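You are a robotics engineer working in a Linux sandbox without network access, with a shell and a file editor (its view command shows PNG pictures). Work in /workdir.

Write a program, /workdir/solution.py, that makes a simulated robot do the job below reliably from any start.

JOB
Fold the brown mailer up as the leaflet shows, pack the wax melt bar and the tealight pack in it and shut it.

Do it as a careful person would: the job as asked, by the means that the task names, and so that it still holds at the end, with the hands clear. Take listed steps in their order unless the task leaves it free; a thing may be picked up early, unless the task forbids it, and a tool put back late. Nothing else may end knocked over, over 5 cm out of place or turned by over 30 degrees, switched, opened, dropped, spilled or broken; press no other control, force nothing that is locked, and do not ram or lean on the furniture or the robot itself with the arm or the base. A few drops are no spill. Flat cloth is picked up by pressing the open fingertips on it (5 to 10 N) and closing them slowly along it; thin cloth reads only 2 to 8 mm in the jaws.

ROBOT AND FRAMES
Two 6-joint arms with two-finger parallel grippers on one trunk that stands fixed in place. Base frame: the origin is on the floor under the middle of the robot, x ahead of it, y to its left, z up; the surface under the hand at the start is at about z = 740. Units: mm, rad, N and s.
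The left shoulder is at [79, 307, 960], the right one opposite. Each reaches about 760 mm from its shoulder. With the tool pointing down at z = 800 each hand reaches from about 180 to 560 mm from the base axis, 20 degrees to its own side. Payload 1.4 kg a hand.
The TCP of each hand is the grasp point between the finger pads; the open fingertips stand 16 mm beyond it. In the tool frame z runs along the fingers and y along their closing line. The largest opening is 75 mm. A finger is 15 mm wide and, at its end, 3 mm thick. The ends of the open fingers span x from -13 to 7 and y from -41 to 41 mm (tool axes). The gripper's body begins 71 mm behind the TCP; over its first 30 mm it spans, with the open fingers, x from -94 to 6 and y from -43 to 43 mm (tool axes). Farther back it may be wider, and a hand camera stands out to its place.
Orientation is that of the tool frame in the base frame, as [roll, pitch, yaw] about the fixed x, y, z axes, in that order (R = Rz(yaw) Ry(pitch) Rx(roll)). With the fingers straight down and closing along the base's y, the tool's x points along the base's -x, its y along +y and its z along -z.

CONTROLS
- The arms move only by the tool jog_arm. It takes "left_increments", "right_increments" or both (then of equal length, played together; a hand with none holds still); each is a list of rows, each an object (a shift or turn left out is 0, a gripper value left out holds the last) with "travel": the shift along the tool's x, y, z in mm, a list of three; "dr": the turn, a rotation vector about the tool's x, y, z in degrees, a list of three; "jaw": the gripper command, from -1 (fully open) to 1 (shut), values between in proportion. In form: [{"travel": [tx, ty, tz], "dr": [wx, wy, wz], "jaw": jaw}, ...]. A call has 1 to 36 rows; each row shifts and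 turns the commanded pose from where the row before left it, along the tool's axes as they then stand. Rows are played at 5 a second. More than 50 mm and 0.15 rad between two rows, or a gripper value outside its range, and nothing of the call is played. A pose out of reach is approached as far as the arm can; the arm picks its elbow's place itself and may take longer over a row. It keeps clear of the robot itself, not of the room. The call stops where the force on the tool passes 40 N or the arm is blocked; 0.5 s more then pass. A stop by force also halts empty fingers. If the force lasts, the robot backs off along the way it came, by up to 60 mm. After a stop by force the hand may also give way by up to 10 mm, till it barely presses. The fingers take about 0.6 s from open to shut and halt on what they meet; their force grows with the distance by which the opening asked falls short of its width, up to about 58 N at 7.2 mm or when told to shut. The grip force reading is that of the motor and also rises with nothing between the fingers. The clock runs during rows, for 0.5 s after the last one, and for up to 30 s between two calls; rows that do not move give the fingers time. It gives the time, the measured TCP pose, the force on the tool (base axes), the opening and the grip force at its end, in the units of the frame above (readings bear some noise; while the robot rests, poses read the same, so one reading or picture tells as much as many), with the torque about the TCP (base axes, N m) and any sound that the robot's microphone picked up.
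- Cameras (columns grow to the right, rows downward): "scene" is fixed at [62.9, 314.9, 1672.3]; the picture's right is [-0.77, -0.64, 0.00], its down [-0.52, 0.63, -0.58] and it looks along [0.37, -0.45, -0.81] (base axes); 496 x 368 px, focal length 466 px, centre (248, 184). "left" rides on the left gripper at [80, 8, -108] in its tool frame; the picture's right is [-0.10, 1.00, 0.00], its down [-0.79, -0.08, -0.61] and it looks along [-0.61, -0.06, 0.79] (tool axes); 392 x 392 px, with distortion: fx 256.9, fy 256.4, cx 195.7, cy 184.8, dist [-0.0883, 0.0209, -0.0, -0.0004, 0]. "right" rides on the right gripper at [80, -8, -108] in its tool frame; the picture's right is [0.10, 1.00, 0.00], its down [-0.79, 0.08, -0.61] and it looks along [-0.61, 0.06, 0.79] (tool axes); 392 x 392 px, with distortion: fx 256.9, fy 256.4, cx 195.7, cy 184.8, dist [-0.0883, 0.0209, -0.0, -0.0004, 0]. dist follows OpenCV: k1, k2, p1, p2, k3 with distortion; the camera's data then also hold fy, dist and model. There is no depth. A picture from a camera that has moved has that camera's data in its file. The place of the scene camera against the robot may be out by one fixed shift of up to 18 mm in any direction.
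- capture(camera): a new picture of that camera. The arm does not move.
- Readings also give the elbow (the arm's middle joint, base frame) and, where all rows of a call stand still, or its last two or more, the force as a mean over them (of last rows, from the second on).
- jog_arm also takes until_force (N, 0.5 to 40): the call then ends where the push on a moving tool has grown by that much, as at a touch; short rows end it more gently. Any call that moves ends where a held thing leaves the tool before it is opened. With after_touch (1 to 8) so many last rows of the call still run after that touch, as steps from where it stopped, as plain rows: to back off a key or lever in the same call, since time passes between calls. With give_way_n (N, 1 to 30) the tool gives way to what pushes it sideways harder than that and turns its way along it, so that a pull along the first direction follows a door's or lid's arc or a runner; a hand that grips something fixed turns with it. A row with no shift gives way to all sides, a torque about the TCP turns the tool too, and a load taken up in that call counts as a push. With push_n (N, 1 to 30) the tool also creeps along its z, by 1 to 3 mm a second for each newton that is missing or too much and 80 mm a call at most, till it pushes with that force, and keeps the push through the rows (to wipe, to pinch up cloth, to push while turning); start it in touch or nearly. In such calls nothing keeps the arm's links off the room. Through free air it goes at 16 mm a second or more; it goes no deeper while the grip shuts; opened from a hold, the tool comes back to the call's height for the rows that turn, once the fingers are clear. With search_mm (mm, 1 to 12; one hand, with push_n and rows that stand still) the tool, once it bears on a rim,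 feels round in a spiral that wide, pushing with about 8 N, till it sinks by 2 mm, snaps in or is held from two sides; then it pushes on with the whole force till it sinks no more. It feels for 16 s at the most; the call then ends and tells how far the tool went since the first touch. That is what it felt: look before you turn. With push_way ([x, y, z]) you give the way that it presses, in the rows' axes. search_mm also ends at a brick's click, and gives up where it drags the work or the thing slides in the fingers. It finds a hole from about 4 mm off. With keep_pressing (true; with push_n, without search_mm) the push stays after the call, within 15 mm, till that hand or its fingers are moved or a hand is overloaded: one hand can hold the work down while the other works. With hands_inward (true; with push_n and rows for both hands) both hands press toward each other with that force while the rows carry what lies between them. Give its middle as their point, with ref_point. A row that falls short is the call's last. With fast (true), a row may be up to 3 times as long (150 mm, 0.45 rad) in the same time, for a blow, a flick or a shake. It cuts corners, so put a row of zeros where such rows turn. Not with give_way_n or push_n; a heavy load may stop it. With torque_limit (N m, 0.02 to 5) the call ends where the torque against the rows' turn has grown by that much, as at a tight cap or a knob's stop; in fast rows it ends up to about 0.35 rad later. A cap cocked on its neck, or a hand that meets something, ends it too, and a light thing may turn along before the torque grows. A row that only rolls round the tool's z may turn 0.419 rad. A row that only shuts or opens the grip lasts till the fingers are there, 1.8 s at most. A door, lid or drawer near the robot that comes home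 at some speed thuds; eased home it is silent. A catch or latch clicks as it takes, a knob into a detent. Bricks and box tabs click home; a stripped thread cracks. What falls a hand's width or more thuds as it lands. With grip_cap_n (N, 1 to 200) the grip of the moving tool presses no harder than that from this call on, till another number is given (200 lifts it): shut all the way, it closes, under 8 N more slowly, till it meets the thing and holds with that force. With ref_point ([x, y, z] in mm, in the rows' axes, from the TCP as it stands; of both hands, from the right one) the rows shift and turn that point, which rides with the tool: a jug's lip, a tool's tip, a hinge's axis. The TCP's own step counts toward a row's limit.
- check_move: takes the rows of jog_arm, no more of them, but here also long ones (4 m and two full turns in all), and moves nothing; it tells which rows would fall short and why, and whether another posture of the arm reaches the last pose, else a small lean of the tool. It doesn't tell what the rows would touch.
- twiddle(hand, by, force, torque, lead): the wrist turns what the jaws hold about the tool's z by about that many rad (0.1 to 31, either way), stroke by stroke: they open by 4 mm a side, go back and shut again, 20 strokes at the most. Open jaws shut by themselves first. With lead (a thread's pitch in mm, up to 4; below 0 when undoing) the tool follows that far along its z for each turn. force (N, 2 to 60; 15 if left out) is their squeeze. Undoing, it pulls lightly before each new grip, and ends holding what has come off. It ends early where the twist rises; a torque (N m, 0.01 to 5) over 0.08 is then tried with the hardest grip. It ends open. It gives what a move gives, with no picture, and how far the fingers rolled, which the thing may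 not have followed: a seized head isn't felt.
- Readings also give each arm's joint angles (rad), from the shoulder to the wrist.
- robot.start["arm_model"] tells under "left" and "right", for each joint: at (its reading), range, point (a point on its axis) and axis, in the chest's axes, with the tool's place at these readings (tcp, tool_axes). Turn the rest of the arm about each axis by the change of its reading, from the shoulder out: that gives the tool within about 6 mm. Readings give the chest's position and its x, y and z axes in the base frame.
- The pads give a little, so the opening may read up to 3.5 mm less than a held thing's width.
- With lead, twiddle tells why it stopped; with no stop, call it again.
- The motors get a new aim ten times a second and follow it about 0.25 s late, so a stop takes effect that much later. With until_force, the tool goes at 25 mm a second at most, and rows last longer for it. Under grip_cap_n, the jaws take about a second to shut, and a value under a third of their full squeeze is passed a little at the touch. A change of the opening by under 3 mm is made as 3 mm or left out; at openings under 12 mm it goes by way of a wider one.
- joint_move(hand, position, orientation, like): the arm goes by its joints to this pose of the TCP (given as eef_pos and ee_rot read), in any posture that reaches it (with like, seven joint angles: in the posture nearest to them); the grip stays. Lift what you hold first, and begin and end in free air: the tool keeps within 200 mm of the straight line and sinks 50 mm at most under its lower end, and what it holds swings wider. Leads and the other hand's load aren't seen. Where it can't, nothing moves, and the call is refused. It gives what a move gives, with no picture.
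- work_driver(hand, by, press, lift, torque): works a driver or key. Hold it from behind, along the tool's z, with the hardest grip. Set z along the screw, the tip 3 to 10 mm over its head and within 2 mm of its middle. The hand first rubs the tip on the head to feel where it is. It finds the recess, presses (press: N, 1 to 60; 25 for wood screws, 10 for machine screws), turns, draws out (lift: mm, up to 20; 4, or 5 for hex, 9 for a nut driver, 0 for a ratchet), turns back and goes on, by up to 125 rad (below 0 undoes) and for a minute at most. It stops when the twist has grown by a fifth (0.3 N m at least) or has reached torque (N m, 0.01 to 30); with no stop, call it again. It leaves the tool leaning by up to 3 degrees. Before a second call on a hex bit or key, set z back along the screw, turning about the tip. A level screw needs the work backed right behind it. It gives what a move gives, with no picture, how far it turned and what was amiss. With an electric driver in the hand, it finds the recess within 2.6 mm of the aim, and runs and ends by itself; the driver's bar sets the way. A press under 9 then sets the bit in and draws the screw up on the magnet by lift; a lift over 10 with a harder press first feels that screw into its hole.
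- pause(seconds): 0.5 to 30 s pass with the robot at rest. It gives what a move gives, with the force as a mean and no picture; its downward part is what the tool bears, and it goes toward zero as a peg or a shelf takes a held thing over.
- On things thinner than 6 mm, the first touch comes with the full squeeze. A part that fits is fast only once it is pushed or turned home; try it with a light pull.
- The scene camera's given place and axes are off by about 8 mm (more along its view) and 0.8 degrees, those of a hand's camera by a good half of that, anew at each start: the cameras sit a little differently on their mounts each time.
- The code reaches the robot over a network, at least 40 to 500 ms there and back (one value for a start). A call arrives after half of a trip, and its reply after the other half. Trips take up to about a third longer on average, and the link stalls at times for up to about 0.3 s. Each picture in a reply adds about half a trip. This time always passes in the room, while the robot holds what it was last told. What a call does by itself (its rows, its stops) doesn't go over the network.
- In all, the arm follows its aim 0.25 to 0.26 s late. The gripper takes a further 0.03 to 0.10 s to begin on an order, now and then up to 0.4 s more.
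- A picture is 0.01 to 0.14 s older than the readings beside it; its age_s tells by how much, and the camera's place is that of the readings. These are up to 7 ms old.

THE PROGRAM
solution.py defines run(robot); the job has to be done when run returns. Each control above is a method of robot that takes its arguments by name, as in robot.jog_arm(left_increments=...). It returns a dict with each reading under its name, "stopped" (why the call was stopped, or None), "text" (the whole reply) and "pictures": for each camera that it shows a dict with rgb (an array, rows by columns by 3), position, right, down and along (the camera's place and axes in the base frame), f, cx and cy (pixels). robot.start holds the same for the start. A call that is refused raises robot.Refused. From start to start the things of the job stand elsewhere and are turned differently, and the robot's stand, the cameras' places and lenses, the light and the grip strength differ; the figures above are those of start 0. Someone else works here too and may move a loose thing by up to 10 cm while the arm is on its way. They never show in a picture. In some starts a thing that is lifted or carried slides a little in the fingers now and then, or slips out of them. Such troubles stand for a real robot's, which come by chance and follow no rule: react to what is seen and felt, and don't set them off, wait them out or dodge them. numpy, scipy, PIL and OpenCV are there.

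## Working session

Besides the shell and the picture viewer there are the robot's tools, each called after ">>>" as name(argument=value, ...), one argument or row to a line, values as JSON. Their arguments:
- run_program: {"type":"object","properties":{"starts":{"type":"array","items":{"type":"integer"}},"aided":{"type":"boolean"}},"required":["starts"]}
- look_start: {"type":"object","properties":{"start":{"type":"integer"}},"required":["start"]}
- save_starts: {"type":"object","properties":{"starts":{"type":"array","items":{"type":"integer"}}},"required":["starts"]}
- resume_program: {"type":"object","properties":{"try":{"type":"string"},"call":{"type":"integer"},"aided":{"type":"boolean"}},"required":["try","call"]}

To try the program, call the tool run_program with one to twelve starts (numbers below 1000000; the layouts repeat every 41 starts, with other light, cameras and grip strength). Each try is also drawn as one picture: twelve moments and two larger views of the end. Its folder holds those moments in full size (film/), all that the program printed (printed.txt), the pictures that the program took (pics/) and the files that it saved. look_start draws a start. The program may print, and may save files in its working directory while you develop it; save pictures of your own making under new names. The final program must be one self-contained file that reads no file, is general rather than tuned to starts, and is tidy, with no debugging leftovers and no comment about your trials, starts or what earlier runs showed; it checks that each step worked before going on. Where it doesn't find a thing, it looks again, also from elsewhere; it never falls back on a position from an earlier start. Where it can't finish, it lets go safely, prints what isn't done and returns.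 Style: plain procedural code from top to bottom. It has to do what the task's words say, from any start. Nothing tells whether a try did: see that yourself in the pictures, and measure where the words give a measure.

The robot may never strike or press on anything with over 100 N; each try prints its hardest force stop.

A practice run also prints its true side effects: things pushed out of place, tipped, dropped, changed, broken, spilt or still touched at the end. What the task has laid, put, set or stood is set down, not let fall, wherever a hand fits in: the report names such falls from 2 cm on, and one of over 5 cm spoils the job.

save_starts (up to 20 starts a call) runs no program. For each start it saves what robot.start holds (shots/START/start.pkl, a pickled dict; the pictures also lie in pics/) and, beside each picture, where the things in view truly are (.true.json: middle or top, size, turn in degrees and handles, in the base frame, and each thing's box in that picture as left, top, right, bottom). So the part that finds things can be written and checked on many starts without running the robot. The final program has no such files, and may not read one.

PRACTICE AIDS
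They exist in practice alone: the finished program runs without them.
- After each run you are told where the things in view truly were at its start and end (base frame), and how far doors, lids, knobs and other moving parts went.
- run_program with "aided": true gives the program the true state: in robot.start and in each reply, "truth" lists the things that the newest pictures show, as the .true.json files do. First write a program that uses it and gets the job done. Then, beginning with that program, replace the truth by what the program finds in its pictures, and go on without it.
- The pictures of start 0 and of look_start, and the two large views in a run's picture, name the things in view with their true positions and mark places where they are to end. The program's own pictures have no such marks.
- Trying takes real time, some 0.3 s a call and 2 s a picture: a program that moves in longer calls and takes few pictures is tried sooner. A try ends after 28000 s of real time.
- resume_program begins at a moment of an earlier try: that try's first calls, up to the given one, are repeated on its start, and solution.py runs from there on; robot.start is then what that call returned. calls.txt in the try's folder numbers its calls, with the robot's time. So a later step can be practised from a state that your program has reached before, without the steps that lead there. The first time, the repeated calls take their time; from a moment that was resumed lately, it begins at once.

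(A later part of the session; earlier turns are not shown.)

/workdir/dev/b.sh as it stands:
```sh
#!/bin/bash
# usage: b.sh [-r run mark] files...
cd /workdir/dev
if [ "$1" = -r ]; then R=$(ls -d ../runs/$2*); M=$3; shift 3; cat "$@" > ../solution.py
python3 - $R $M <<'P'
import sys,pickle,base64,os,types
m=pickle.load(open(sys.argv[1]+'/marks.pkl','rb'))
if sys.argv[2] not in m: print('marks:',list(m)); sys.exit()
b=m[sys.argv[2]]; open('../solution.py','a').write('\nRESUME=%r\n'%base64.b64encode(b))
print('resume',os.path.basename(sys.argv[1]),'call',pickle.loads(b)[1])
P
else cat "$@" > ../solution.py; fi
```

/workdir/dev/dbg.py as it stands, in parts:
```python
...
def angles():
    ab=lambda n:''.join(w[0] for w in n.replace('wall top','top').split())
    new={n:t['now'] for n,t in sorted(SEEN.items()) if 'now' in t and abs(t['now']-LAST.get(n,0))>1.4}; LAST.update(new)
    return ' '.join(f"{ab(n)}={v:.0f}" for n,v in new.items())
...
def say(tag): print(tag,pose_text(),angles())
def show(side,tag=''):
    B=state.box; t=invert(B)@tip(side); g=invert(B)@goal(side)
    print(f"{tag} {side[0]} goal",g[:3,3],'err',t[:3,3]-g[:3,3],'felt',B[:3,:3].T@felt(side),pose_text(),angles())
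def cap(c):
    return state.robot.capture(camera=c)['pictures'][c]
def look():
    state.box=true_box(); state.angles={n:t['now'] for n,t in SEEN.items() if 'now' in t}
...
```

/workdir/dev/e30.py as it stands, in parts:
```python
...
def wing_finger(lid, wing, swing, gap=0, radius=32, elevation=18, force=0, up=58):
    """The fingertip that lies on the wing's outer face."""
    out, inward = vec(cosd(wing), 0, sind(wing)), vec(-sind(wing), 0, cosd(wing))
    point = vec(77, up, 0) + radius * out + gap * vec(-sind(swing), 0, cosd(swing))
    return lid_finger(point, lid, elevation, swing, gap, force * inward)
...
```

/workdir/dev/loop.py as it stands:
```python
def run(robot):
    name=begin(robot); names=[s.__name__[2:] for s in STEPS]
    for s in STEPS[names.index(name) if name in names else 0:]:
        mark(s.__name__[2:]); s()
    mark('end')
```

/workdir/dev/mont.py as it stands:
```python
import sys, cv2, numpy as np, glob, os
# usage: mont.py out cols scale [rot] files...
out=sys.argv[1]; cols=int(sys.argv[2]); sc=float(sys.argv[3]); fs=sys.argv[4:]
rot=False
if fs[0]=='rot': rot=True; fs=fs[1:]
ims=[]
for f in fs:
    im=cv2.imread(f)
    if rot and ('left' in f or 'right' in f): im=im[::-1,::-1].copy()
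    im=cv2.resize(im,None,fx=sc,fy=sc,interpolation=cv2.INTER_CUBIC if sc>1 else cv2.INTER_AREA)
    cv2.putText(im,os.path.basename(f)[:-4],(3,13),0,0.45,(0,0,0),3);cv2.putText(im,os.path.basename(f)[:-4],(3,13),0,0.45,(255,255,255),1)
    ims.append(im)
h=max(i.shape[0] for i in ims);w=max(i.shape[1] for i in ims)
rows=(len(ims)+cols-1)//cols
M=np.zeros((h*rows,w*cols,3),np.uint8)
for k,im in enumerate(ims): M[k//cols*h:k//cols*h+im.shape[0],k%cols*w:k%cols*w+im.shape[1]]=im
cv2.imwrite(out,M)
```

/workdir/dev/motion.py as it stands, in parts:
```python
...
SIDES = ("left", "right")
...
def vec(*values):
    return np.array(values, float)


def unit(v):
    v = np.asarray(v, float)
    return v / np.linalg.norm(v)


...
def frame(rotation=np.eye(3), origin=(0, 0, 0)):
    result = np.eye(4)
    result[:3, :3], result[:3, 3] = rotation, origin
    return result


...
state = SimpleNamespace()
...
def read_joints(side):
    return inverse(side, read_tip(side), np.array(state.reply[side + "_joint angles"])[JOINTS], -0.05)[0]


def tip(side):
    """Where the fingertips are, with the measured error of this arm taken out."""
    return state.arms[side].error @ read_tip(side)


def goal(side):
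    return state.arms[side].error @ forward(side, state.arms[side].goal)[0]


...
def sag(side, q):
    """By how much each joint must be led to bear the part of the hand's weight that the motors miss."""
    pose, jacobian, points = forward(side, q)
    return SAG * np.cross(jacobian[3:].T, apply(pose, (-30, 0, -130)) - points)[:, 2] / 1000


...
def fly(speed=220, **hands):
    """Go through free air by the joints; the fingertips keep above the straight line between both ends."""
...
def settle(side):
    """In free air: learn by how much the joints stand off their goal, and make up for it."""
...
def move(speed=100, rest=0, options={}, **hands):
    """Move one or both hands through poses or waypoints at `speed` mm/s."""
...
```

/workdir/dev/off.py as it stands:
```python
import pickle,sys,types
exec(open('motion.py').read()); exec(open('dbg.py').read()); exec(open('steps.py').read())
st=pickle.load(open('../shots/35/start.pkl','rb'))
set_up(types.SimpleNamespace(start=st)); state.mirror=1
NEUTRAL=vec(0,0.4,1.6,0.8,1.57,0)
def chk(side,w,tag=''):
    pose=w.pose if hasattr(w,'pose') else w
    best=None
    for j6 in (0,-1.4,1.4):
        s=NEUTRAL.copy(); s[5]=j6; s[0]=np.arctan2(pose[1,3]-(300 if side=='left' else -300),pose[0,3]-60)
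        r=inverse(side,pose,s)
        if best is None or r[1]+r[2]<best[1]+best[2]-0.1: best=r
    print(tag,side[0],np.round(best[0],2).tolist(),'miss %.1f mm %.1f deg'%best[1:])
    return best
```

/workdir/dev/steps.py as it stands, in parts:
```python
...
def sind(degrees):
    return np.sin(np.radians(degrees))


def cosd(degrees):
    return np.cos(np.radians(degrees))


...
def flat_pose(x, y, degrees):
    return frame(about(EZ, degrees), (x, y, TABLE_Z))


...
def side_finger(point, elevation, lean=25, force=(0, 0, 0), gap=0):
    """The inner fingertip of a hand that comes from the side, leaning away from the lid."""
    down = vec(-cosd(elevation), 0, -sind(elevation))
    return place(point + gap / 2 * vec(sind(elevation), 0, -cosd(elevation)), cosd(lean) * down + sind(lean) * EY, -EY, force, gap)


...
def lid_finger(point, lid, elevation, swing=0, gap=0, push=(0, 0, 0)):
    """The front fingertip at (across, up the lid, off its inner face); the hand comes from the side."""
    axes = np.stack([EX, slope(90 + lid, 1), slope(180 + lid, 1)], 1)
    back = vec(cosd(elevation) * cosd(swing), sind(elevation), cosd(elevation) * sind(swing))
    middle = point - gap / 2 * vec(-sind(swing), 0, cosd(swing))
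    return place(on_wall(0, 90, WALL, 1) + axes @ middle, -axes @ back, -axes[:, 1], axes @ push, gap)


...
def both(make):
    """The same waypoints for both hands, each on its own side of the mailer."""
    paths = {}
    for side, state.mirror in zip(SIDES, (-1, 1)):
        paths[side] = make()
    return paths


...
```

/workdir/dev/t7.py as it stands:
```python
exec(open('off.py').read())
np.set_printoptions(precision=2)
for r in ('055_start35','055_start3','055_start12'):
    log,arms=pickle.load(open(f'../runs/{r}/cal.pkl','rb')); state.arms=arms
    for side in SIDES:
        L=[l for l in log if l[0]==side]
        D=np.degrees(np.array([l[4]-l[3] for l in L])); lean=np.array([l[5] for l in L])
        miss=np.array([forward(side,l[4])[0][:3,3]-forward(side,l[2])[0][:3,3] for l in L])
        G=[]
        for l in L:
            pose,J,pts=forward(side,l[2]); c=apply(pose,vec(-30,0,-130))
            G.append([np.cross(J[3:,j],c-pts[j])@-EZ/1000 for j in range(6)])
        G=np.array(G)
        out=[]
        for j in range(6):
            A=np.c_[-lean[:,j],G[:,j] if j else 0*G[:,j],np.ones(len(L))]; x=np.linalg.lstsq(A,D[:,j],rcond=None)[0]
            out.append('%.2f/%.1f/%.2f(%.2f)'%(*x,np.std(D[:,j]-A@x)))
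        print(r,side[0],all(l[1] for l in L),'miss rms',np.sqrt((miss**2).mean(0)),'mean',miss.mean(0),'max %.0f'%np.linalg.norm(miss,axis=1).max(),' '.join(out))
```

View /workdir/v/m.png

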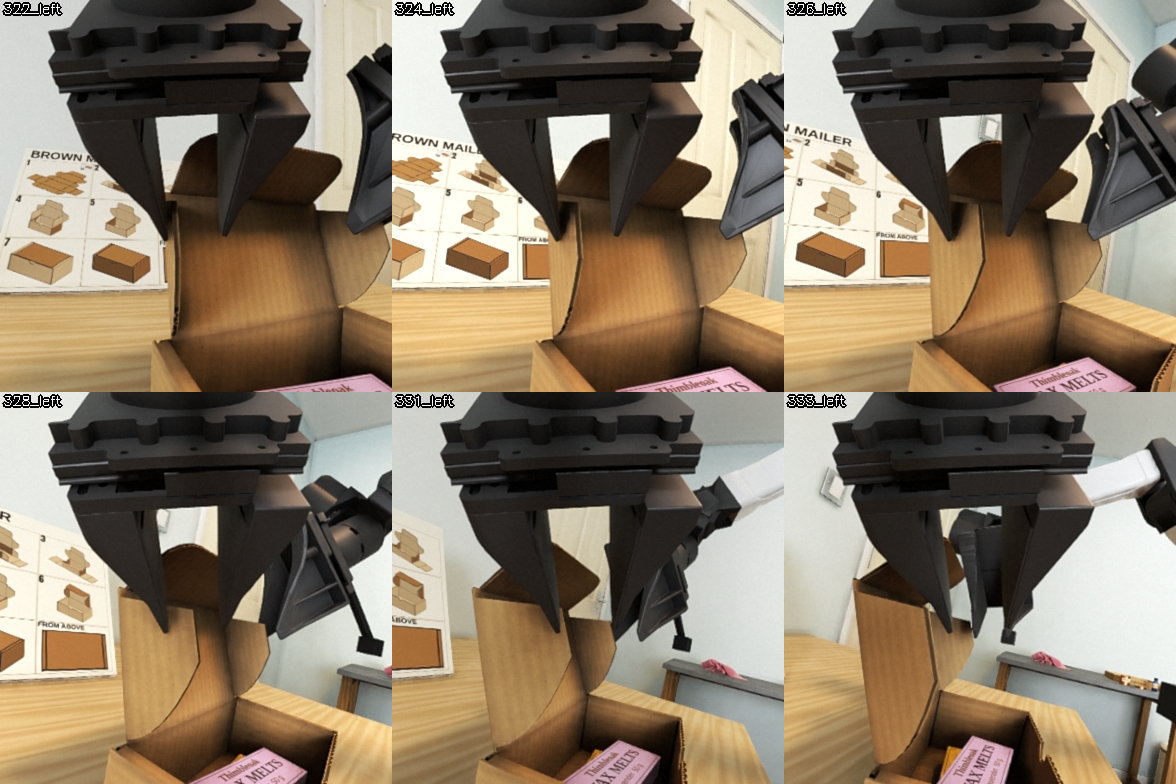

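```bash
cd /workdir/dev; cat > e32.py <<'E'
def wing_corner(lid, x, off, gap=44, up=58, force=0, swing=8, elevation=34):
    """The front fingertip on the wing's outer face, the other one behind the lid."""
    return lid_finger(vec(x, up, off), lid, elevation, swing, gap, vec(-force, 0, 0))
def s_end():
    lid=state.lid
    move(speed=100,**both(lambda: [wing_finger(lid,80,12,30,radius=75,elevation=30),wing_corner(lid,135,70)]))
    cap('left'); look(); lid=state.lid=state.angles['lid']
    move(speed=100,**both(lambda: [wing_corner(lid,135,38)]))
    for s in SIDES: settle(s); cap(s)
    show('left','before'); show('right')
    for x,f in ((100,0),(88,1),(76,2),(66,2.5)):
        move(speed=50,**both(lambda: [wing_corner(lid,x,36,force=f)])); cap('left'); show('left','in'); show('right')
def s_carry():
    lid=state.lid
    for part in ((-10,0,10),(20,30),(40,52)):
        move(speed=50,rest=1,**both(lambda: [wing_corner(a,66,36,force=2.5) for a in part])); cap('left'); show('left',str(part[-1])); show('right')
    move(speed=70,**both(lambda: [wing_corner(52,90,36),wing_corner(46,140,30)])); cap('left');cap('right'); show('left','out'); show('right')
STEPS=[s_end,s_carry]
E
./b.sh -r 072 end motion.py dbg.py steps.py main.py e30.py e32.py loop.py
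```

```text
resume 072_start35 call 281
```

>>> resume_program(
  try="072_start35",
  call=281,
  aided=true,
)

```text
start 35: the program ran to its end; ended at 567 s after 22 calls; force stops 0; side effects: none; picture: runs/073_start35/film.png
truly, at the start (base frame, mm): brown mailer middle [486.0, 11.0, 741.0], turned -92.0 degrees; wax melt bar middle [470.0, 294.0, 749.0], turned -107.0 degrees; brown mailer inside top [490.0, 10.0, 743.0], turned -92.0 degrees; tealight pack middle [482.0, -339.0, 749.0], turned -95.0 degrees; brown mailer left front ear middle [407.0, 120.0, 741.0], turned to -0.0 degrees (shut 90.0, open 0.0); brown mailer front wall middle [403.0, 13.0, 741.0], turned to 0.0 degrees (shut 90.0, open 0.0); brown mailer left outer wall middle [489.0, 130.0, 741.0], turned to -0.0 degrees (shut 90.0, open 0.0); brown mailer left wall top middle [490.0, 165.0, 741.0], turned to -0.0 degrees (shut 90.0, open 0.0); brown mailer left inner wall middle [491.0, 199.0, 741.0], turned to -0.0 degrees (shut 90.0, open 0.0); brown mailer right front ear middle [401.0, -95.0, 741.0], turned to -0.0 degrees (shut 90.0, open 0.0); brown mailer left back ear middle [570.0, 116.0, 741.0], turned to 0.0 degrees (shut 90.0, open 0.0); brown mailer back wall middle [569.0, 8.0, 741.0], turned to -0.0 degrees (shut 90.0, open 0.0); brown mailer right outer wall middle [482.0, -109.0, 741.0], turned to -0.0 degrees (shut 90.0, open 0.0); brown mailer right wall top middle [481.0, -144.0, 741.0], turned to -0.0 degrees (shut 90.0, open 0.0); brown mailer right back ear middle [564.0, -99.0, 741.0], turned to 0.0 degrees (shut 90.0, open 0.0); brown mailer right inner wall middle [480.0, -178.0, 741.0], turned to -0.0 degrees (shut 90.0, open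 0.0)
truly, at the end (base frame, mm): brown mailer left lid wing middle [437.0, 34.0, 849.0], turned to 80.5 degrees (shut 90.0, open 0.0); brown mailer left wall top middle [418.0, 33.0, 805.0], turned to 80.3 degrees (shut 90.0, open 0.0); brown mailer right lid wing middle [485.0, -128.0, 850.0], turned to 62.8 degrees (shut 90.0, open 0.0); brown mailer right wall top middle [464.0, -131.0, 805.0], turned to 79.9 degrees (shut 90.0, open 0.0); brown mailer left outer wall middle [417.0, 36.0, 773.0], turned to 89.6 degrees (shut 90.0, open 0.0); brown mailer left inner wall middle [419.0, 29.0, 775.0], turned to 99.0 degrees (shut 90.0, open 0.0); brown mailer right outer wall middle [465.0, -134.0, 773.0], turned to 89.6 degrees (shut 90.0, open 0.0); brown mailer right inner wall middle [463.0, -128.0, 775.0], turned to 99.3 degrees (shut 90.0, open 0.0); brown mailer lid middle [481.0, -38.0, 854.0], turned to 9.2 degrees (shut 90.0, open 0.0); brown mailer tuck flap middle [446.0, -48.0, 909.0], turned to 67.1 degrees (shut 90.0, open 0.0); brown mailer back wall middle [490.0, -35.0, 773.0], turned to 91.2 degrees (shut 90.0, open 0.0); brown mailer front wall middle [391.0, -64.0, 773.0], turned to 89.5 degrees (shut 90.0, open 0.0); lavender pane middle [653.0, 470.0, 807.0], turned -90.0 degrees; mailer leaflet middle [887.0, 34.0, 873.0], turned -92.0 degrees
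truly, parts that move: brown mailer left front ear turns from 90 (shut) to 0 (open) degrees: -0 at the start, -0 to 89.5 on the way, 89.5 at the end; brown mailer front wall turns from 90 (shut) to 0 (open) degrees: 0 at the start, 0 to 89.5 on the way, 89.5 at the end; brown mailer left outer wall turns from 90 (shut) to 0 (open) degrees: -0 at the start, -0 to 89.6 on the way, 89.6 at the end; brown mailer left wall top turns from 90 (shut) to 0 (open) degrees: -0 at the start, -0 to 80.3 on the way, 80.3 at the end; brown mailer left inner wall turns from 90 (shut) to 0 (open) degrees: -0 at the start, -0 to 99 on the way, 99 at the end; brown mailer right front ear turns from 90 (shut) to 0 (open) degrees: -0 at the start, -0 to 89.5 on the way, 89.5 at the end; brown mailer left back ear turns from 90 (shut) to 0 (open) degrees: 0 at the start, 0 to 89.5 on the way, 89.5 at the end; brown mailer back wall turns from 90 (shut) to 0 (open) degrees: -0 at the start, -0 to 91.2 on the way, 91.2 at the end
IK right miss 0 lean 10 [-0.02, 1.16, 0.59, 1.5, 0.64, -1.39]
before l goal [-138.1   58.   124.4] err [0.5 5.4 6.6] felt [ 0.2  0.9 -1. ] [466 -63 741 y-81 t0] bw=90 fw=89 lbe=90 lfe=90 liw=99 llw=52 low=90 lt=80 l=-19 rbe=90 rfe=90 riw=99 rlw=58 row=90 rt=80 tf=68
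 r goal [137.9  57.8 124.3] err [1.2 3.8 7.9] felt [-0.9 -0.7 -2. ] [466 -63 741 y-81 t0] 
IK right miss 0 lean 8 [0.04, 1.19, 0.54, 1.5, 0.62, -1.33]
in l goal [-103.1   59.8  123.6] err [-2.   2.4  2.5] felt [ 2.4  0.3 -2.8] [466 -63 741 y-81 t0] llw=61 rlw=64
 r goal [103.   59.6 123.5] err [ 2.7 -4.8 -4.6] felt [-1.7 -0.7 -0. ] [466 -63 741 y-81 t0] 
IK right miss 0 lean 7 [0.07, 1.2, 0.52, 1.5, 0.62, -1.31]
in l goal [-91.1  59.8 123.6] err [-0.5  3.   5.2] felt [ 2.6 -0.1 -2.5] [466 -63 741 y-81 t0] llw=78 l=-17 rlw=82
 r goal [ 91.   59.7 123.6] err [ 0.4 -3.9 -3.2] felt [-2.  -1.1  0.4] [466 -63 741 y-81 t0] 
IK right miss 0 lean 7 [0.09, 1.22, 0.5, 1.5, 0.61, -1.29]
in l goal [-79.1  59.8 123.6] err [ 4.1 -0.5  6.5] felt [ 2.4  0.3 -1.9] [466 -63 742 y-81 t0] llw=102 l=-22 rlw=105
 r goal [ 79.   59.7 123.6] err [-2.2 -5.1 -1.7] felt [-2.4 -1.3  0.5] [466 -63 742 y-81 t0] 
in l goal [-69.1  59.8 123.6] err [1.2 4.3 7.8] felt [ 4.1  0.  -2.6] [469 -61 741 y-82 t0] llw=112 rlw=112
 r goal [ 69.   59.7 123.6] err [ 0.8 -6.  -2.2] felt [-3.7 -1.6 -0.1] [469 -61 741 y-82 t0] 
10 l goal [-69.1  27.4 119.2] err [5.5 0.1 4.7] felt [ 3.   1.1 -1.5] [461 -55 748 y-80 t7] llw=131 l=-6 rlw=107
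 r goal [ 69.1  27.4 119.2] err [ -3.8  -7.2 -10.4] felt [-0.8 -0.5  2.1] [461 -55 748 y-80 t7] 
30 l goal [-69.1  10.2 107.6] err [ 5.9 -0.4  8.8] felt [ 7.3  4.8 -5.2] [453 -55 748 y-83 t8] llw=136 l=11 rlw=106
 r goal [ 69.1  10.2 107.6] err [-4.3 -9.8 -7.2] felt [-0.3 -1.9  1.9] [453 -55 748 y-83 t8] 
52 l goal [-69.1  -3.   89. ] err [ 6.5 -0.5 14.4] felt [ 0.5 -0.8 -0.6] [448 -56 748 y-85 t7] bw=91 llw=138 l=33
 r goal [69.1 -3.  89. ] err [ -4.4 -13.2  -1.1] felt [-1.6 -0.5 -1. ] [448 -56 748 y-85 t7] 
out l goal [-143.1    4.1   98.9] err [-1.9  2.4  5.3] felt [-3.1 -4.2  0.7] [441 -49 741 y-74 t0] llw=80 l=9 rlw=63
 r goal [143.1   4.1  98.9] err [ 1.5 -5.2 -3.9] felt [-0.1 -2.5  0. ] [441 -49 741 y-74 t0]
```

```bash
cd /workdir/dev; python3 mont.py ../v/m.png 4 0.8 rot $(ls ../runs/073*/pics/*.png | tail -11)
```

```text
(no output)
```

View /workdir/v/m.png

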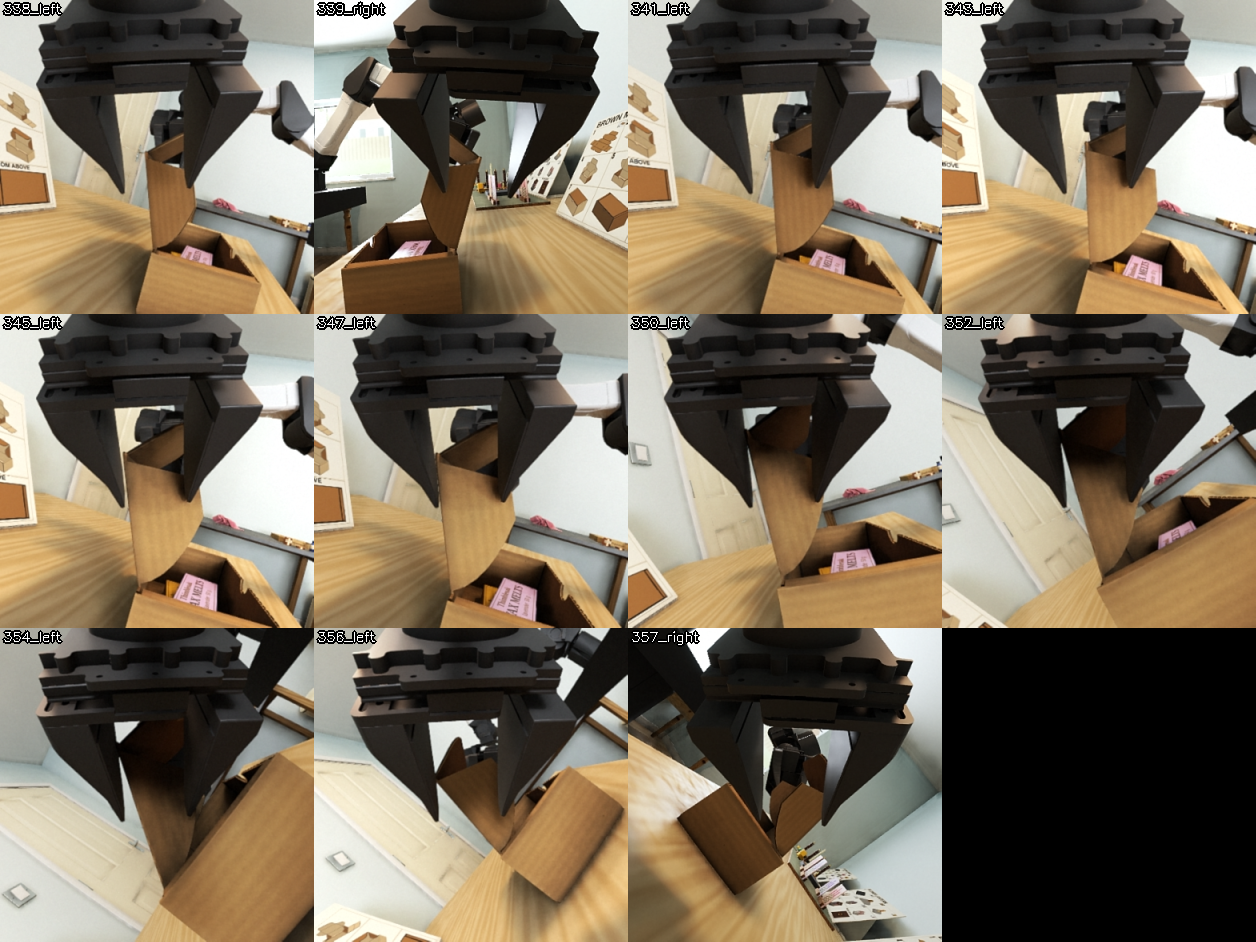

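```bash
cd /workdir/dev; cat > e33.py <<'E'
def s_carry():
    lid=state.lid
    move(speed=40,**both(lambda: [wing_corner(lid,55,32,40,force=2,swing=4)])); cap('left'); show('left','in'); show('right')
    move(speed=30,**both(lambda: [wing_corner(lid,52,16,20,force=1,swing=2)])); cap('left'); show('left','20'); show('right')
    move(speed=30,rest=10,options=dict(grip_cap_n=20),**both(lambda: [wing_corner(lid,52,1.5,0,swing=0)])); cap('left'); show('left','clamp %.1f'%state.reply['left_opening']); show('right')
    move(speed=60,options=dict(grip_cap_n=200),**both(lambda: [wing_corner(lid,52,30,44),wing_corner(lid,62,36,50),wing_corner(lid,130,36,50)])); cap('left');cap('right'); show('left','out'); show('right')
    state.robot.pause(seconds=20); cap('left'); say('later')
STEPS=[s_carry]
E
./b.sh -r 073 carry motion.py dbg.py steps.py main.py e30.py e32.py e33.py loop.py
```

```text
resume 073_start35 call 294
```

>>> resume_program(
  try="073_start35",
  call=294,
  aided=true,
)

```text
start 35: the program ran to its end; ended at 588 s after 11 calls; force stops 0; side effects: none; picture: runs/074_start35/film.png
truly, at the start (base frame, mm): brown mailer middle [486.0, 11.0, 741.0], turned -92.0 degrees; wax melt bar middle [470.0, 294.0, 749.0], turned -107.0 degrees; brown mailer inside top [490.0, 10.0, 743.0], turned -92.0 degrees; tealight pack middle [482.0, -339.0, 749.0], turned -95.0 degrees; brown mailer left front ear middle [407.0, 120.0, 741.0], turned to -0.0 degrees (shut 90.0, open 0.0); brown mailer front wall middle [403.0, 13.0, 741.0], turned to 0.0 degrees (shut 90.0, open 0.0); brown mailer left outer wall middle [489.0, 130.0, 741.0], turned to -0.0 degrees (shut 90.0, open 0.0); brown mailer left wall top middle [490.0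, 165.0, 741.0], turned to -0.0 degrees (shut 90.0, open 0.0); brown mailer left inner wall middle [491.0, 199.0, 741.0], turned to -0.0 degrees (shut 90.0, open 0.0); brown mailer right front ear middle [401.0, -95.0, 741.0], turned to -0.0 degrees (shut 90.0, open 0.0); brown mailer left back ear middle [570.0, 116.0, 741.0], turned to 0.0 degrees (shut 90.0, open 0.0); brown mailer back wall middle [569.0, 8.0, 741.0], turned to -0.0 degrees (shut 90.0, open 0.0); brown mailer right outer wall middle [482.0, -109.0, 741.0], turned to -0.0 degrees (shut 90.0, open 0.0); brown mailer right wall top middle [481.0, -144.0, 741.0], turned to -0.0 degrees (shut 90.0, open 0.0); brown mailer right back ear middle [564.0, -99.0, 741.0], turned to 0.0 degrees (shut 90.0, open 0.0); brown mailer right inner wall middle [480.0, -178.0, 741.0], turned to -0.0 degrees (shut 90.0, open 0.0)
truly, at the end (base frame, mm): brown mailer middle [470.0, -52.0, 741.0], turned -82.0 degrees; wax melt bar middle [461.0, -52.0, 771.0], turned -92.0 degrees; tealight pack middle [469.0, -49.0, 752.0], turned -78.0 degrees; brown mailer left lid wing middle [507.0, 27.0, 859.0], turned to 99.2 degrees (shut 90.0, open 0.0); brown mailer right lid wing middle [527.0, -119.0, 859.0], turned to 98.4 degrees (shut 90.0, open 0.0); brown mailer left wall top middle [458.0, 32.0, 805.0], turned to 80.3 degrees (shut 90.0, open 0.0); brown mailer right wall top middle [481.0, -137.0, 805.0], turned to 80.0 degrees (shut 90.0, open 0.0); brown mailer left back ear middle [487.0, 36.0, 772.0], turned to 89.5 degrees (shut 90.0, open 0.0); brown mailer left outer wall middle [458.0, 35.0, 773.0], turned to 89.6 degrees (shut 90.0, open 0.0); brown mailer left inner wall middle [459.0, 28.0, 775.0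], turned to 99.0 degrees (shut 90.0, open 0.0); brown mailer right back ear middle [510.0, -133.0, 772.0], turned to 89.5 degrees (shut 90.0, open 0.0); brown mailer right outer wall middle [482.0, -140.0, 773.0], turned to 89.6 degrees (shut 90.0, open 0.0); brown mailer right inner wall middle [481.0, -133.0, 775.0], turned to 99.3 degrees (shut 90.0, open 0.0); brown mailer left front ear middle [429.0, 28.0, 772.0], turned to 89.5 degrees (shut 90.0, open 0.0); brown mailer lid middle [538.0, -43.0, 851.0], turned to -20.9 degrees (shut 90.0, open 0.0); brown mailer right front ear middle [453.0, -141.0, 772.0], turned to 89.5 degrees (shut 90.0, open 0.0)
truly, parts that move: brown mailer left front ear turns from 90 (shut) to 0 (open) degrees: -0 at the start, -0 to 89.5 on the way, 89.5 at the end; brown mailer front wall turns from 90 (shut) to 0 (open) degrees: 0 at the start, 0 to 0 on the way, 0 at the end; brown mailer left outer wall turns from 90 (shut) to 0 (open) degrees: -0 at the start, -0 to 89.6 on the way, 89.6 at the end; brown mailer left wall top turns from 90 (shut) to 0 (open) degrees: -0 at the start, -0 to 80.3 on the way, 80.3 at the end; brown mailer left inner wall turns from 90 (shut) to 0 (open) degrees: -0 at the start, -0 to 99 on the way, 99 at the end; brown mailer right front ear turns from 90 (shut) to 0 (open) degrees: -0 at the start, -0 to 89.5 on the way, 89.5 at the end; brown mailer left back ear turns from 90 (shut) to 0 (open) degrees: 0 at the start, 0 to 89.5 on the way, 89.5 at the end; brown mailer back wall turns from 90 (shut) to 0 (open) degrees: -0 at the start, -0 to 90 on the way, 90 at the end
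IK right miss 0 lean 8 [0.13, 1.25, 0.45, 1.5, 0.59, -1.29]
in l goal [-56.4  61.9 122.8] err [-4.2  1.3  8.9] felt [ 4.4 -0.7 -2. ] [464 -64 743 y-76 t1] bw=90 fw=89 lbe=90 lfe=90 liw=99 llw=129 low=90 lt=80 l=-24 rbe=90 rfe=90 riw=99 rlw=119 row=90 rt=80 tf=53
 r goal [ 56.3  61.6 122.8] err [ 9.9  0.1 -3.5] felt [-5.3 -0.9 -1.1] [464 -64 743 y-76 t1] 
IK right miss 1 lean 10 [0.13, 1.27, 0.42, 1.5, 0.57, -1.33]
20 l goal [-52.3  67.5 120.6] err [-3.2  1.8  8.1] felt [ 1.6 -0.9 -0.4] [464 -54 741 y-80 t0] llw=155 l=-22 rlw=128 tf=26
 r goal [ 52.3  66.8 120.5] err [ 9.6 -2.  -5.2] felt [-2.8 -1.4  1.3] [464 -54 741 y-80 t0] 
IK right miss 1 lean 13 [0.12, 1.28, 0.42, 1.5, 0.53, -1.41]
clamp 7.1 l goal [-52.   71.6 118.9] err [-3.   1.7 10.7] felt [ 0.3 -0.4 -0.3] [467 -51 742 y-83 t0] llw=172 l=-16 rlw=172 tf=5
 r goal [ 52.2  70.3 119. ] err [11.5 -6.2 -1.7] felt [-2.3 -0.1  0. ] [467 -51 742 y-83 t0] 
IK right miss 1 lean 6 [0.13, 1.27, 0.42, 1.5, 0.59, -1.27]
IK right miss 1 lean 7 [0.12, 1.25, 0.42, 1.5, 0.64, -1.19]
IK right miss 4 lean 19 [0.02, 1.23, 0.42, 1.5, 0.75, -1.07]
out l goal [-133.5   62.6  122.5] err [-2.9 -1.3 -6.4] felt [-1.3 -1.   2.2] [470 -52 741 y-82 t0] llw=99 l=-21 rlw=98 tf=25
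 r goal [132.9  66.3 121.8] err [ 3.7 -5.  -9.1] felt [ 0.4 -1.1  1. ] [470 -52 741 y-82 t0] 
later [470 -52 741 y-82 t0]
```

```bash
cd /workdir/dev; python3 mont.py ../v/m.png 3 0.8 rot $(ls ../runs/074*/pics/*.png | tail -6)
```

```text
(no output)
```

View /workdir/v/m.png

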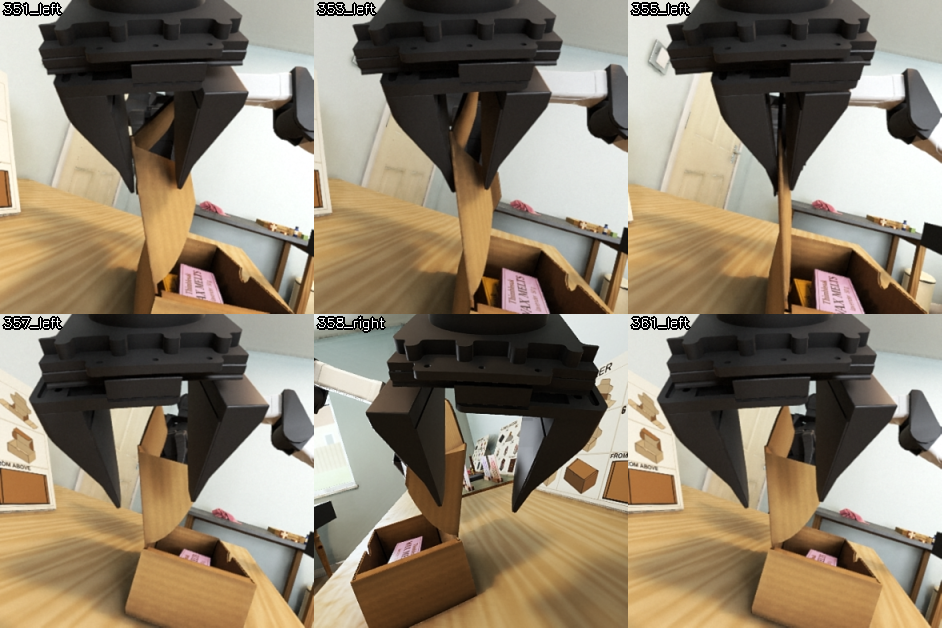

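```bash
cd /workdir/dev; cat > e34.py <<'E'
STRICT=False
def wing_pinch(lid, wing, radius=30, gap=0):
    point = vec(77 + radius * cosd(wing), 52 + 0.3 * (radius - 30), radius * sind(wing)) + gap / 2 * vec(-sind(wing), 0, cosd(wing))
    return lid_finger(point, lid, 16, wing, gap)
def wing_corner(lid, x, off, gap=44, force=0, swing=6):
    """The front fingertip on the wing's outer face, the other one behind the lid."""
    return lid_finger(vec(x, 46 + 0.3 * (x - 56), off), lid, 21, swing, gap, vec(-force, 0, 0))
def pair(make,l,r):
    state.mirror=-1; a=make(l); state.mirror=1; return dict(left=a,right=make(r))
def s_end():
    cap('scene'); look(); lid=state.lid=state.angles['lid']
    fly(**both(lambda: wing_pinch(lid,8,110,50)))
    move(speed=100,options=dict(grip_cap_n=200),**both(lambda: wing_pinch(lid,8,75,50)))
    for s in SIDES: settle(s)
    move(speed=70,**both(lambda: wing_pinch(lid,8,30,50)))
    move(rest=6,options=dict(grip_cap_n=12),**both(lambda: wing_pinch(lid,8))); show('left','pinched'); show('right')
    state.box=flat_pose(405,-45,-90)
    move(speed=60,**both(lambda: [wing_pinch(lid,a) for a in (25,45)])); show('left','moved'); show('right')
    move(speed=100,rest=2,**pair(lambda p:[wing_pinch(lid,a) for a in p],(60,75,90,102,112),(45,45,45,45,45))); show('left','L'); show('right')
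    move(speed=100,rest=2,**pair(lambda p:[wing_pinch(lid,a) for a in p],(98,84,70,58,52,52,52),(45,50,60,75,90,102,112))); show('left','R'); show('right')
    move(speed=100,**pair(lambda p:[wing_pinch(lid,a) for a in p],(54,56,58,58),(98,84,70,60)))
    move(speed=100,options=dict(grip_cap_n=200),**both(lambda: [wing_pinch(lid,58,gap=30),wing_pinch(lid,58,gap=30),wing_pinch(lid,58,gap=30),wing_pinch(lid,56,85,gap=30)])); cap('left'); show('left','off'); show('right')
def s_corner():
    look(); lid=state.lid=state.angles['lid']
    move(speed=120,**both(lambda: [wing_pinch(lid,30,90,gap=44),wing_corner(lid,135,38)]))
    for s in SIDES: settle(s); cap(s)
    show('left','before'); show('right')
    move(speed=50,**both(lambda: [wing_corner(lid,x,38,force=f) for x,f in ((104,0),(88,1),(76,2),(66,2.5))])); cap('left'); show('left','in'); show('right')
    move(speed=35,**both(lambda: [wing_corner(lid,58,32,40,force=2,swing=4),wing_corner(lid,56,16,20,force=1,swing=2)])); cap('left'); show('left','20'); show('right')
    move(speed=30,rest=6,options=dict(grip_cap_n=20),**both(lambda: [wing_corner(lid,56,1.5,0,swing=0)])); cap('left'); show('left','clamp %.1f'%state.reply['left_opening']); show('right')
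    move(speed=60,options=dict(grip_cap_n=200),**both(lambda: [wing_corner(lid,56,30,44),wing_corner(lid,66,36,50),wing_corner(lid,130,36,50)])); cap('left');cap('right'); show('left','out'); show('right')
STEPS=[s_end,s_corner]
E
./b.sh -r 068 end motion.py dbg.py steps.py main.py e34.py loop.py
```

```text
resume 068_start35 call 263
```

>>> resume_program(
  try="068_start35",
  call=263,
  aided=true,
)

```text
start 35: the program ran to its end; ended at 559 s after 23 calls; force stops 0; side effects: none; picture: runs/075_start35/film.png
truly, at the start (base frame, mm): brown mailer middle [486.0, 11.0, 741.0], turned -92.0 degrees; wax melt bar middle [470.0, 294.0, 749.0], turned -107.0 degrees; brown mailer inside top [490.0, 10.0, 743.0], turned -92.0 degrees; tealight pack middle [482.0, -339.0, 749.0], turned -95.0 degrees; brown mailer left front ear middle [407.0, 120.0, 741.0], turned to -0.0 degrees (shut 90.0, open 0.0); brown mailer front wall middle [403.0, 13.0, 741.0], turned to 0.0 degrees (shut 90.0, open 0.0); brown mailer left outer wall middle [489.0, 130.0, 741.0], turned to -0.0 degrees (shut 90.0, open 0.0); brown mailer left wall top middle [490.0, 165.0, 741.0], turned to -0.0 degrees (shut 90.0, open 0.0); brown mailer left inner wall middle [491.0, 199.0, 741.0], turned to -0.0 degrees (shut 90.0, open 0.0); brown mailer right front ear middle [401.0, -95.0, 741.0], turned to -0.0 degrees (shut 90.0, open 0.0); brown mailer left back ear middle [570.0, 116.0, 741.0], turned to 0.0 degrees (shut 90.0, open 0.0); brown mailer back wall middle [569.0, 8.0, 741.0], turned to -0.0 degrees (shut 90.0, open 0.0); brown mailer right outer wall middle [482.0, -109.0, 741.0], turned to -0.0 degrees (shut 90.0, open 0.0); brown mailer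 right wall top middle [481.0, -144.0, 741.0], turned to -0.0 degrees (shut 90.0, open 0.0); brown mailer right back ear middle [564.0, -99.0, 741.0], turned to 0.0 degrees (shut 90.0, open 0.0); brown mailer right inner wall middle [480.0, -178.0, 741.0], turned to -0.0 degrees (shut 90.0, open 0.0)
truly, at the end (base frame, mm): brown mailer middle [400.0, -39.0, 741.0], turned -90.0 degrees; wax melt bar middle [395.0, -36.0, 771.0], turned -101.0 degrees; tealight pack middle [403.0, -34.0, 752.0], turned -88.0 degrees; brown mailer left lid wing middle [458.0, 58.0, 855.0], turned to 31.6 degrees (shut 90.0, open 0.0); brown mailer right lid wing middle [462.0, -138.0, 854.0], turned to 17.4 degrees (shut 90.0, open 0.0); brown mailer left wall top middle [400.0, 46.0, 805.0], turned to 80.2 degrees (shut 90.0, open 0.0); brown mailer right wall top middle [400.0, -124.0, 805.0], turned to 79.9 degrees (shut 90.0, open 0.0); brown mailer left outer wall middle [400.0, 50.0, 773.0], turned to 89.6 degrees (shut 90.0, open 0.0); brown mailer left inner wall middle [400.0, 43.0, 775.0], turned to 99.0 degrees (shut 90.0, open 0.0); brown mailer lid middle [469.0, -39.0, 851.0], turned to -20.1 degrees (shut 90.0, open 0.0); brown mailer tuck flap middle [468.0, -39.0, 919.0], turned to 61.4 degrees (shut 90.0, open 0.0); brown mailer right outer wall middle [400.0, -127.0, 773.0], turned to 89.6 degrees (shut 90.0, open 0.0); brown mailer left front ear middle [371.0, 46.0, 772.0], turned to 89.5 degrees (shut 90.0, open 0.0); brown mailer right inner wall middle [400.0, -120.0, 775.0], turned to 99.3 degrees (shut 90.0, open 0.0); brown mailer right front ear middle [371.0, -124.0, 772.0], turned to 89.5 degrees (shut 90.0, open 0.0); brown mailer back wall middle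 [452.0, -39.0, 773.0], turned to 90.0 degrees (shut 90.0, open 0.0)
truly, parts that move: brown mailer left front ear turns from 90 (shut) to 0 (open) degrees: -0 at the start, -0 to 89.5 on the way, 89.5 at the end; brown mailer front wall turns from 90 (shut) to 0 (open) degrees: 0 at the start, 0 to 89.5 on the way, 89.5 at the end; brown mailer left outer wall turns from 90 (shut) to 0 (open) degrees: -0 at the start, -0 to 89.6 on the way, 89.6 at the end; brown mailer left wall top turns from 90 (shut) to 0 (open) degrees: -0 at the start, -0 to 80.2 on the way, 80.2 at the end; brown mailer left inner wall turns from 90 (shut) to 0 (open) degrees: -0 at the start, -0 to 99 on the way, 99 at the end; brown mailer right front ear turns from 90 (shut) to 0 (open) degrees: -0 at the start, -0 to 89.5 on the way, 89.5 at the end; brown mailer left back ear turns from 90 (shut) to 0 (open) degrees: 0 at the start, 0 to 0 on the way, 0 at the end; brown mailer back wall turns from 90 (shut) to 0 (open) degrees: -0 at the start, -0 to 90 on the way, 90 at the end
pinched l goal [-106.7   66.8  114.4] err [3.9 3.9 4.3] felt [-0.6 -1.  -2. ] [446 -59 742 y-87 t0] bw=89 fw=89 lbe=90 lfe=89 liw=99 llw=8 low=90 lt=80 l=-18 rbe=89 rfe=90 riw=99 rlw=7 row=90 rt=80 tf=68
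 r goal [106.7  66.8 114.4] err [-1.4 -3.7 -3.9] felt [-1.   0.4 -0.2] [446 -59 742 y-87 t0] 
moved l goal [-98.2  51.  120.7] err [2.2 4.7 4.4] felt [ 1.1  0.9 -2.2] [406 -45 745 y-91 t2] llw=46 l=-21 rlw=41
 r goal [ 98.2  51.  120.7] err [-1.7 -5.3 -3.6] felt [-2.5  3.3 -3.7] [406 -45 745 y-91 t2] 
L l goal [-65.8  44.9 123.1] err [0.7 4.1 5.5] felt [-0.7 -2.  -0.3] [408 -52 745 y-89 t2] llw=112 l=-19 rlw=45 tf=62
 r goal [ 98.2  51.  120.7] err [ 1.9 -1.2 -4. ] felt [-1.1  0.5 -1. ] [408 -52 745 y-89 t2] 
R l goal [-95.5  48.8 121.6] err [-2.1  5.9  5.1] felt [ 2.3  1.6 -2.8] [409 -44 747 y-89 t3] llw=54 l=-23 rlw=109
 r goal [ 65.8  44.9 123.1] err [-1.8  2.2  0.2] felt [ 0.6 -4.   2.7] [409 -44 747 y-89 t3] 
off l goal [-124.5   11.4  154.2] err [1.7 8.4 8.8] felt [-5.5 -8.   5.2] [407 -48 741 y-90 t0] llw=58 l=-20 rlw=56
 r goal [124.5  11.4 154.2] err [2.9 8.7 4.1] felt [ 2.4 -6.1  2.8] [407 -48 741 y-90 t0] 
before l goal [-137.3   60.8  135.4] err [-0.1 11.6  2.7] felt [-0.1 -1.1  0.7] [407 -48 741 y-90 t0] 
 r goal [137.3  60.8 135.4] err [ 3.   7.6 -5. ] felt [-1.3 -0.8 -0.3] [407 -48 741 y-90 t0] 
in l goal [-68.3  53.6 116. ] err [ 1.7 -8.1  1. ] felt [ 4.1  1.9 -1.6] [405 -39 741 y-86 t0] llw=53 l=-19
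 r goal [ 68.3  53.6 116. ] err [-1.9 -6.8 -0.8] felt [-3.7  1.4 -0.9] [405 -39 741 y-86 t0] 
20 l goal [-56.3  62.  109.7] err [-3.5 -5.4  4.3] felt [ 3.5  1.  -0.7] [400 -38 741 y-88 t0] llw=26 l=-22 rlw=22
 r goal [ 56.3  62.  109.7] err [ 1.5 -3.5  7.9] felt [-3.7  0.9 -1.5] [400 -38 741 y-88 t0] 
STOP stopped in row 6 (left hand): the held thing left the tool; the commanded pose is now the measured one
clamp 2.5 l goal [-62.2  62.7 114.5] err [ 0. -0. -0.] felt [-0.1 -0.1 -0.8] [400 -39 742 y-90 t0] llw=4 l=-18 rlw=-3
 r goal [ 59.1  57.9 118.2] err [0. 0. 0.] felt [-0.   0.  -0.8] [400 -39 742 y-90 t0] 
out l goal [-132.6   65.   132.3] err [ 0.3 -0.7 -2.8] felt [-1.5 -1.1  1. ] [400 -39 741 y-90 t0] llw=32 l=-20 rlw=17
 r goal [132.6  65.  132.3] err [-0.9  2.6  6.4] felt [ 1.1 -1.5 -1.1] [400 -39 741 y-90 t0]
```

```bash
cd /workdir/dev; python3 mont.py ../v/m.png 3 0.9 rot $(ls ../runs/075*/pics/*.png | tail -8 | head -6)
```

```text
(no output)
```

View /workdir/v/m.png

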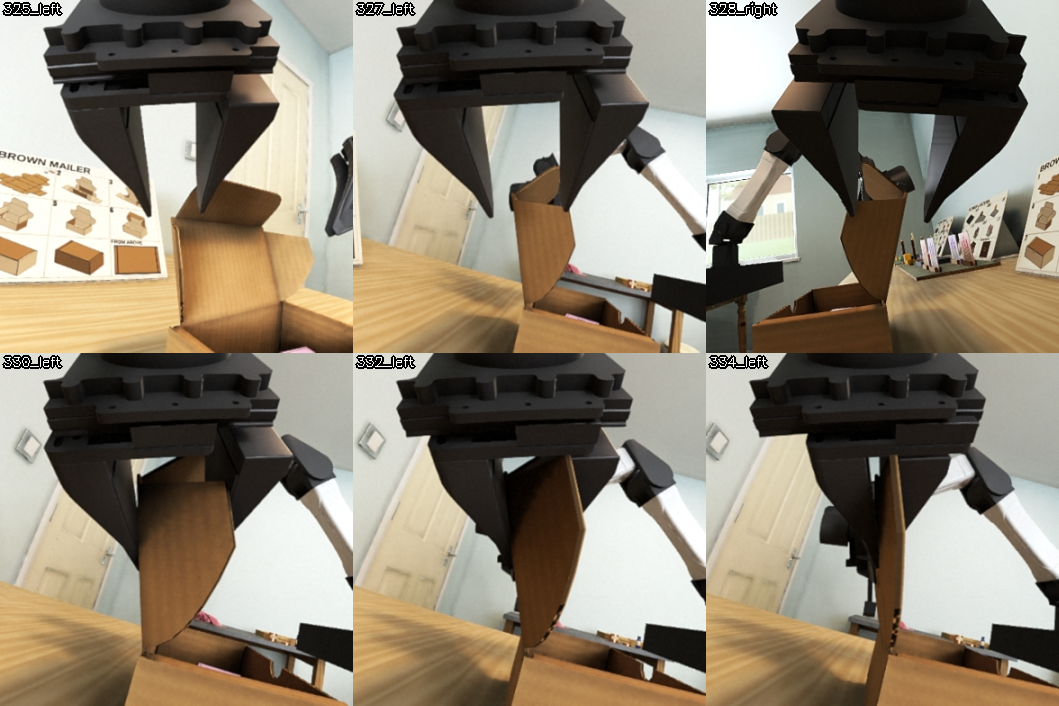

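```bash
cd /workdir/dev; python3 t7.py; cat e24.py
```

```text
055_start35 l True miss rms [3.87 2.65 4.13] mean [ 0.57  1.13 -1.68] max 15 0.27/0.0/-0.10(0.15) 0.97/-0.1/0.34(0.34) 0.75/0.3/-0.32(0.36) 1.16/13.9/0.01(0.84) 0.99/10.9/0.04(0.35) 1.50/-4.5/-0.14(0.49)
055_start35 r True miss rms [2.7  2.29 2.98] mean [-0.56  0.17 -0.48] max 13 0.30/0.0/-0.01(0.14) 0.99/1.3/-0.48(0.32) 0.99/2.2/-0.52(0.30) 1.32/8.5/-0.07(0.71) 1.12/14.4/-0.09(0.33) 1.30/24.8/-0.16(0.48)
055_start3 l True miss rms [3.49 2.25 5.97] mean [-1.01 -0.42 -3.08] max 24 0.28/0.0/0.10(0.10) 0.96/-3.1/1.12(0.26) 0.88/-2.2/0.82(0.20) 1.07/18.3/-0.32(0.79) 0.93/18.6/-0.11(0.31) 1.30/23.2/0.05(0.39)
055_start3 r True miss rms [2.41 2.13 2.89] mean [-0.5   0.14 -1.01] max 13 0.24/0.0/0.14(0.15) 1.02/0.6/-0.17(0.26) 0.88/-1.7/0.59(0.22) 1.24/9.5/-0.19(0.57) 0.84/11.4/0.25(0.42) 1.24/2.9/0.04(0.47)
055_start12 l True miss rms [2.74 2.87 4.16] mean [-0.36 -0.36 -2.1 ] max 13 0.33/0.0/0.11(0.16) 0.91/-1.3/0.56(0.21) 0.88/-2.0/0.56(0.25) 1.33/11.7/-0.24(0.63) 1.01/27.6/-0.20(0.41) 1.35/-2.6/0.02(0.46)
055_start12 r True miss rms [2.41 2.35 2.47] mean [-0.85 -0.83 -1.04] max 10 0.34/0.0/-0.04(0.17) 1.03/-0.0/-0.06(0.32) 0.92/-2.3/1.00(0.26) 1.00/5.8/-0.20(0.52) 0.95/21.2/-0.08(0.42) 1.29/23.3/0.01(0.51)
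STRICT=False; VERBOSE=True
def s_end():
    cap('scene'); look(); lid=state.lid=state.angles['lid']
    fly(**both(lambda: wing_pinch(lid,5,110,50)))
    move(speed=100,**both(lambda: wing_pinch(lid,5,75,50)))
    for s in SIDES: settle(s); cap(s)
    move(speed=70,**both(lambda: wing_pinch(lid,5,18,50)))
    move(rest=5,**both(lambda: wing_pinch(lid,5))); show('left','pinched'); show('right')
    move(speed=70,rest=10,**both(lambda: [wing_pinch(-10,a) for a in (15,30,45,60,75,85)])); cap('scene'); show('left','turned'); show('right')
    move(speed=90,**both(lambda: [wing_pinch(-10,60),wing_pinch(-10,55,gap=30),wing_pinch(-10,52,gap=30),wing_pinch(-10,50,85,gap=30)])); cap('left');cap('right'); show('left','off'); show('right')
def s_clamp():
    look(); lid=state.angles['lid']
    move(speed=120,**both(lambda: [wing_clamp(lid,150,30,66),wing_clamp(lid,128,26,66)]))
    for s in SIDES: settle(s); cap(s)
    move(speed=50,**both(lambda: [wing_clamp(lid,105,28,66),wing_clamp(lid,80,35,66),wing_clamp(lid,58,33,66)])); cap('left');cap('right'); show('left','in'); show('right')
    move(speed=50,rest=3,**both(lambda: [wing_clamp(lid,56,31,36)])); cap('left');cap('right'); show('left','clamped'); show('right')
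    move(speed=60,rest=8,**both(lambda: [wing_clamp(a,56,31,36) for a in np.linspace(lid,55,8)])); cap('left');cap('right'); show('left','carried'); show('right')
    move(speed=50,**both(lambda: [wing_clamp(55,80,33,42),wing_clamp(53,115,33,46)])); cap('left');cap('right'); show('left','out'); show('right')
STEPS=[s_end,s_clamp]
```

```bash
cd /workdir/dev; cat > e35.py <<'E'
STRICT=False
exec_=None
def wing_corner(lid, x, off, gap=44, force=0, swing=6):
    return lid_finger(vec(x, 46 + 0.3 * (x - 56), off), lid, 21, swing, gap, vec(-force, 0, 0))
def s_cal():
    state.box=frame(origin=(0,0,70))@flat_pose(410,0,-90); rng=np.random.default_rng(1); log=[]
    makers=[lambda: wing_corner(-20,150,38), lambda: side_finger(vec(220,0,30),40), lambda: side_finger(vec(170,0,50),90), lambda: side_finger(vec(160,-40,30),32,10), lambda: lid_finger(vec(150,60,60),-20,16,40)]
    def rec(tag):
        for s in SIDES:
            a=state.arms[s]; log.append((s,tag,a.goal.copy(),read_joints(s),a.lean.copy(),a.trim.copy(),sag(s,a.goal),goal(s)[:3,3],tip(s)[:3,3]))
    for mk in makers:
        P={s:w.pose for s,w in both(mk).items()}
        fly(**P); rec('fly')
        for k in range(3):
            d={s:unit(rng.normal(size=3)) for s in SIDES}
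            off=lambda r:{s:frame(origin=r*d[s])@P[s] for s in SIDES}
            move(speed=120,**off(48)); rec('fast'); move(speed=120,**P); rec('fast')
            move(speed=120,**off(48)); move(speed=120,**{s:[off(12)[s],off(3)[s],P[s]] for s in SIDES}); rec('ease')
            move(speed=40,**off(40)); rec('slow'); move(speed=40,**P); rec('slow'); move(rest=4,**P); rec('wait')
    pickle.dump((log,state.arms),open('cal.pkl','wb'))
STEPS=[s_cal]
E
./b.sh motion.py dbg.py steps.py e35.py loop.py
```

```text
(no output)
```

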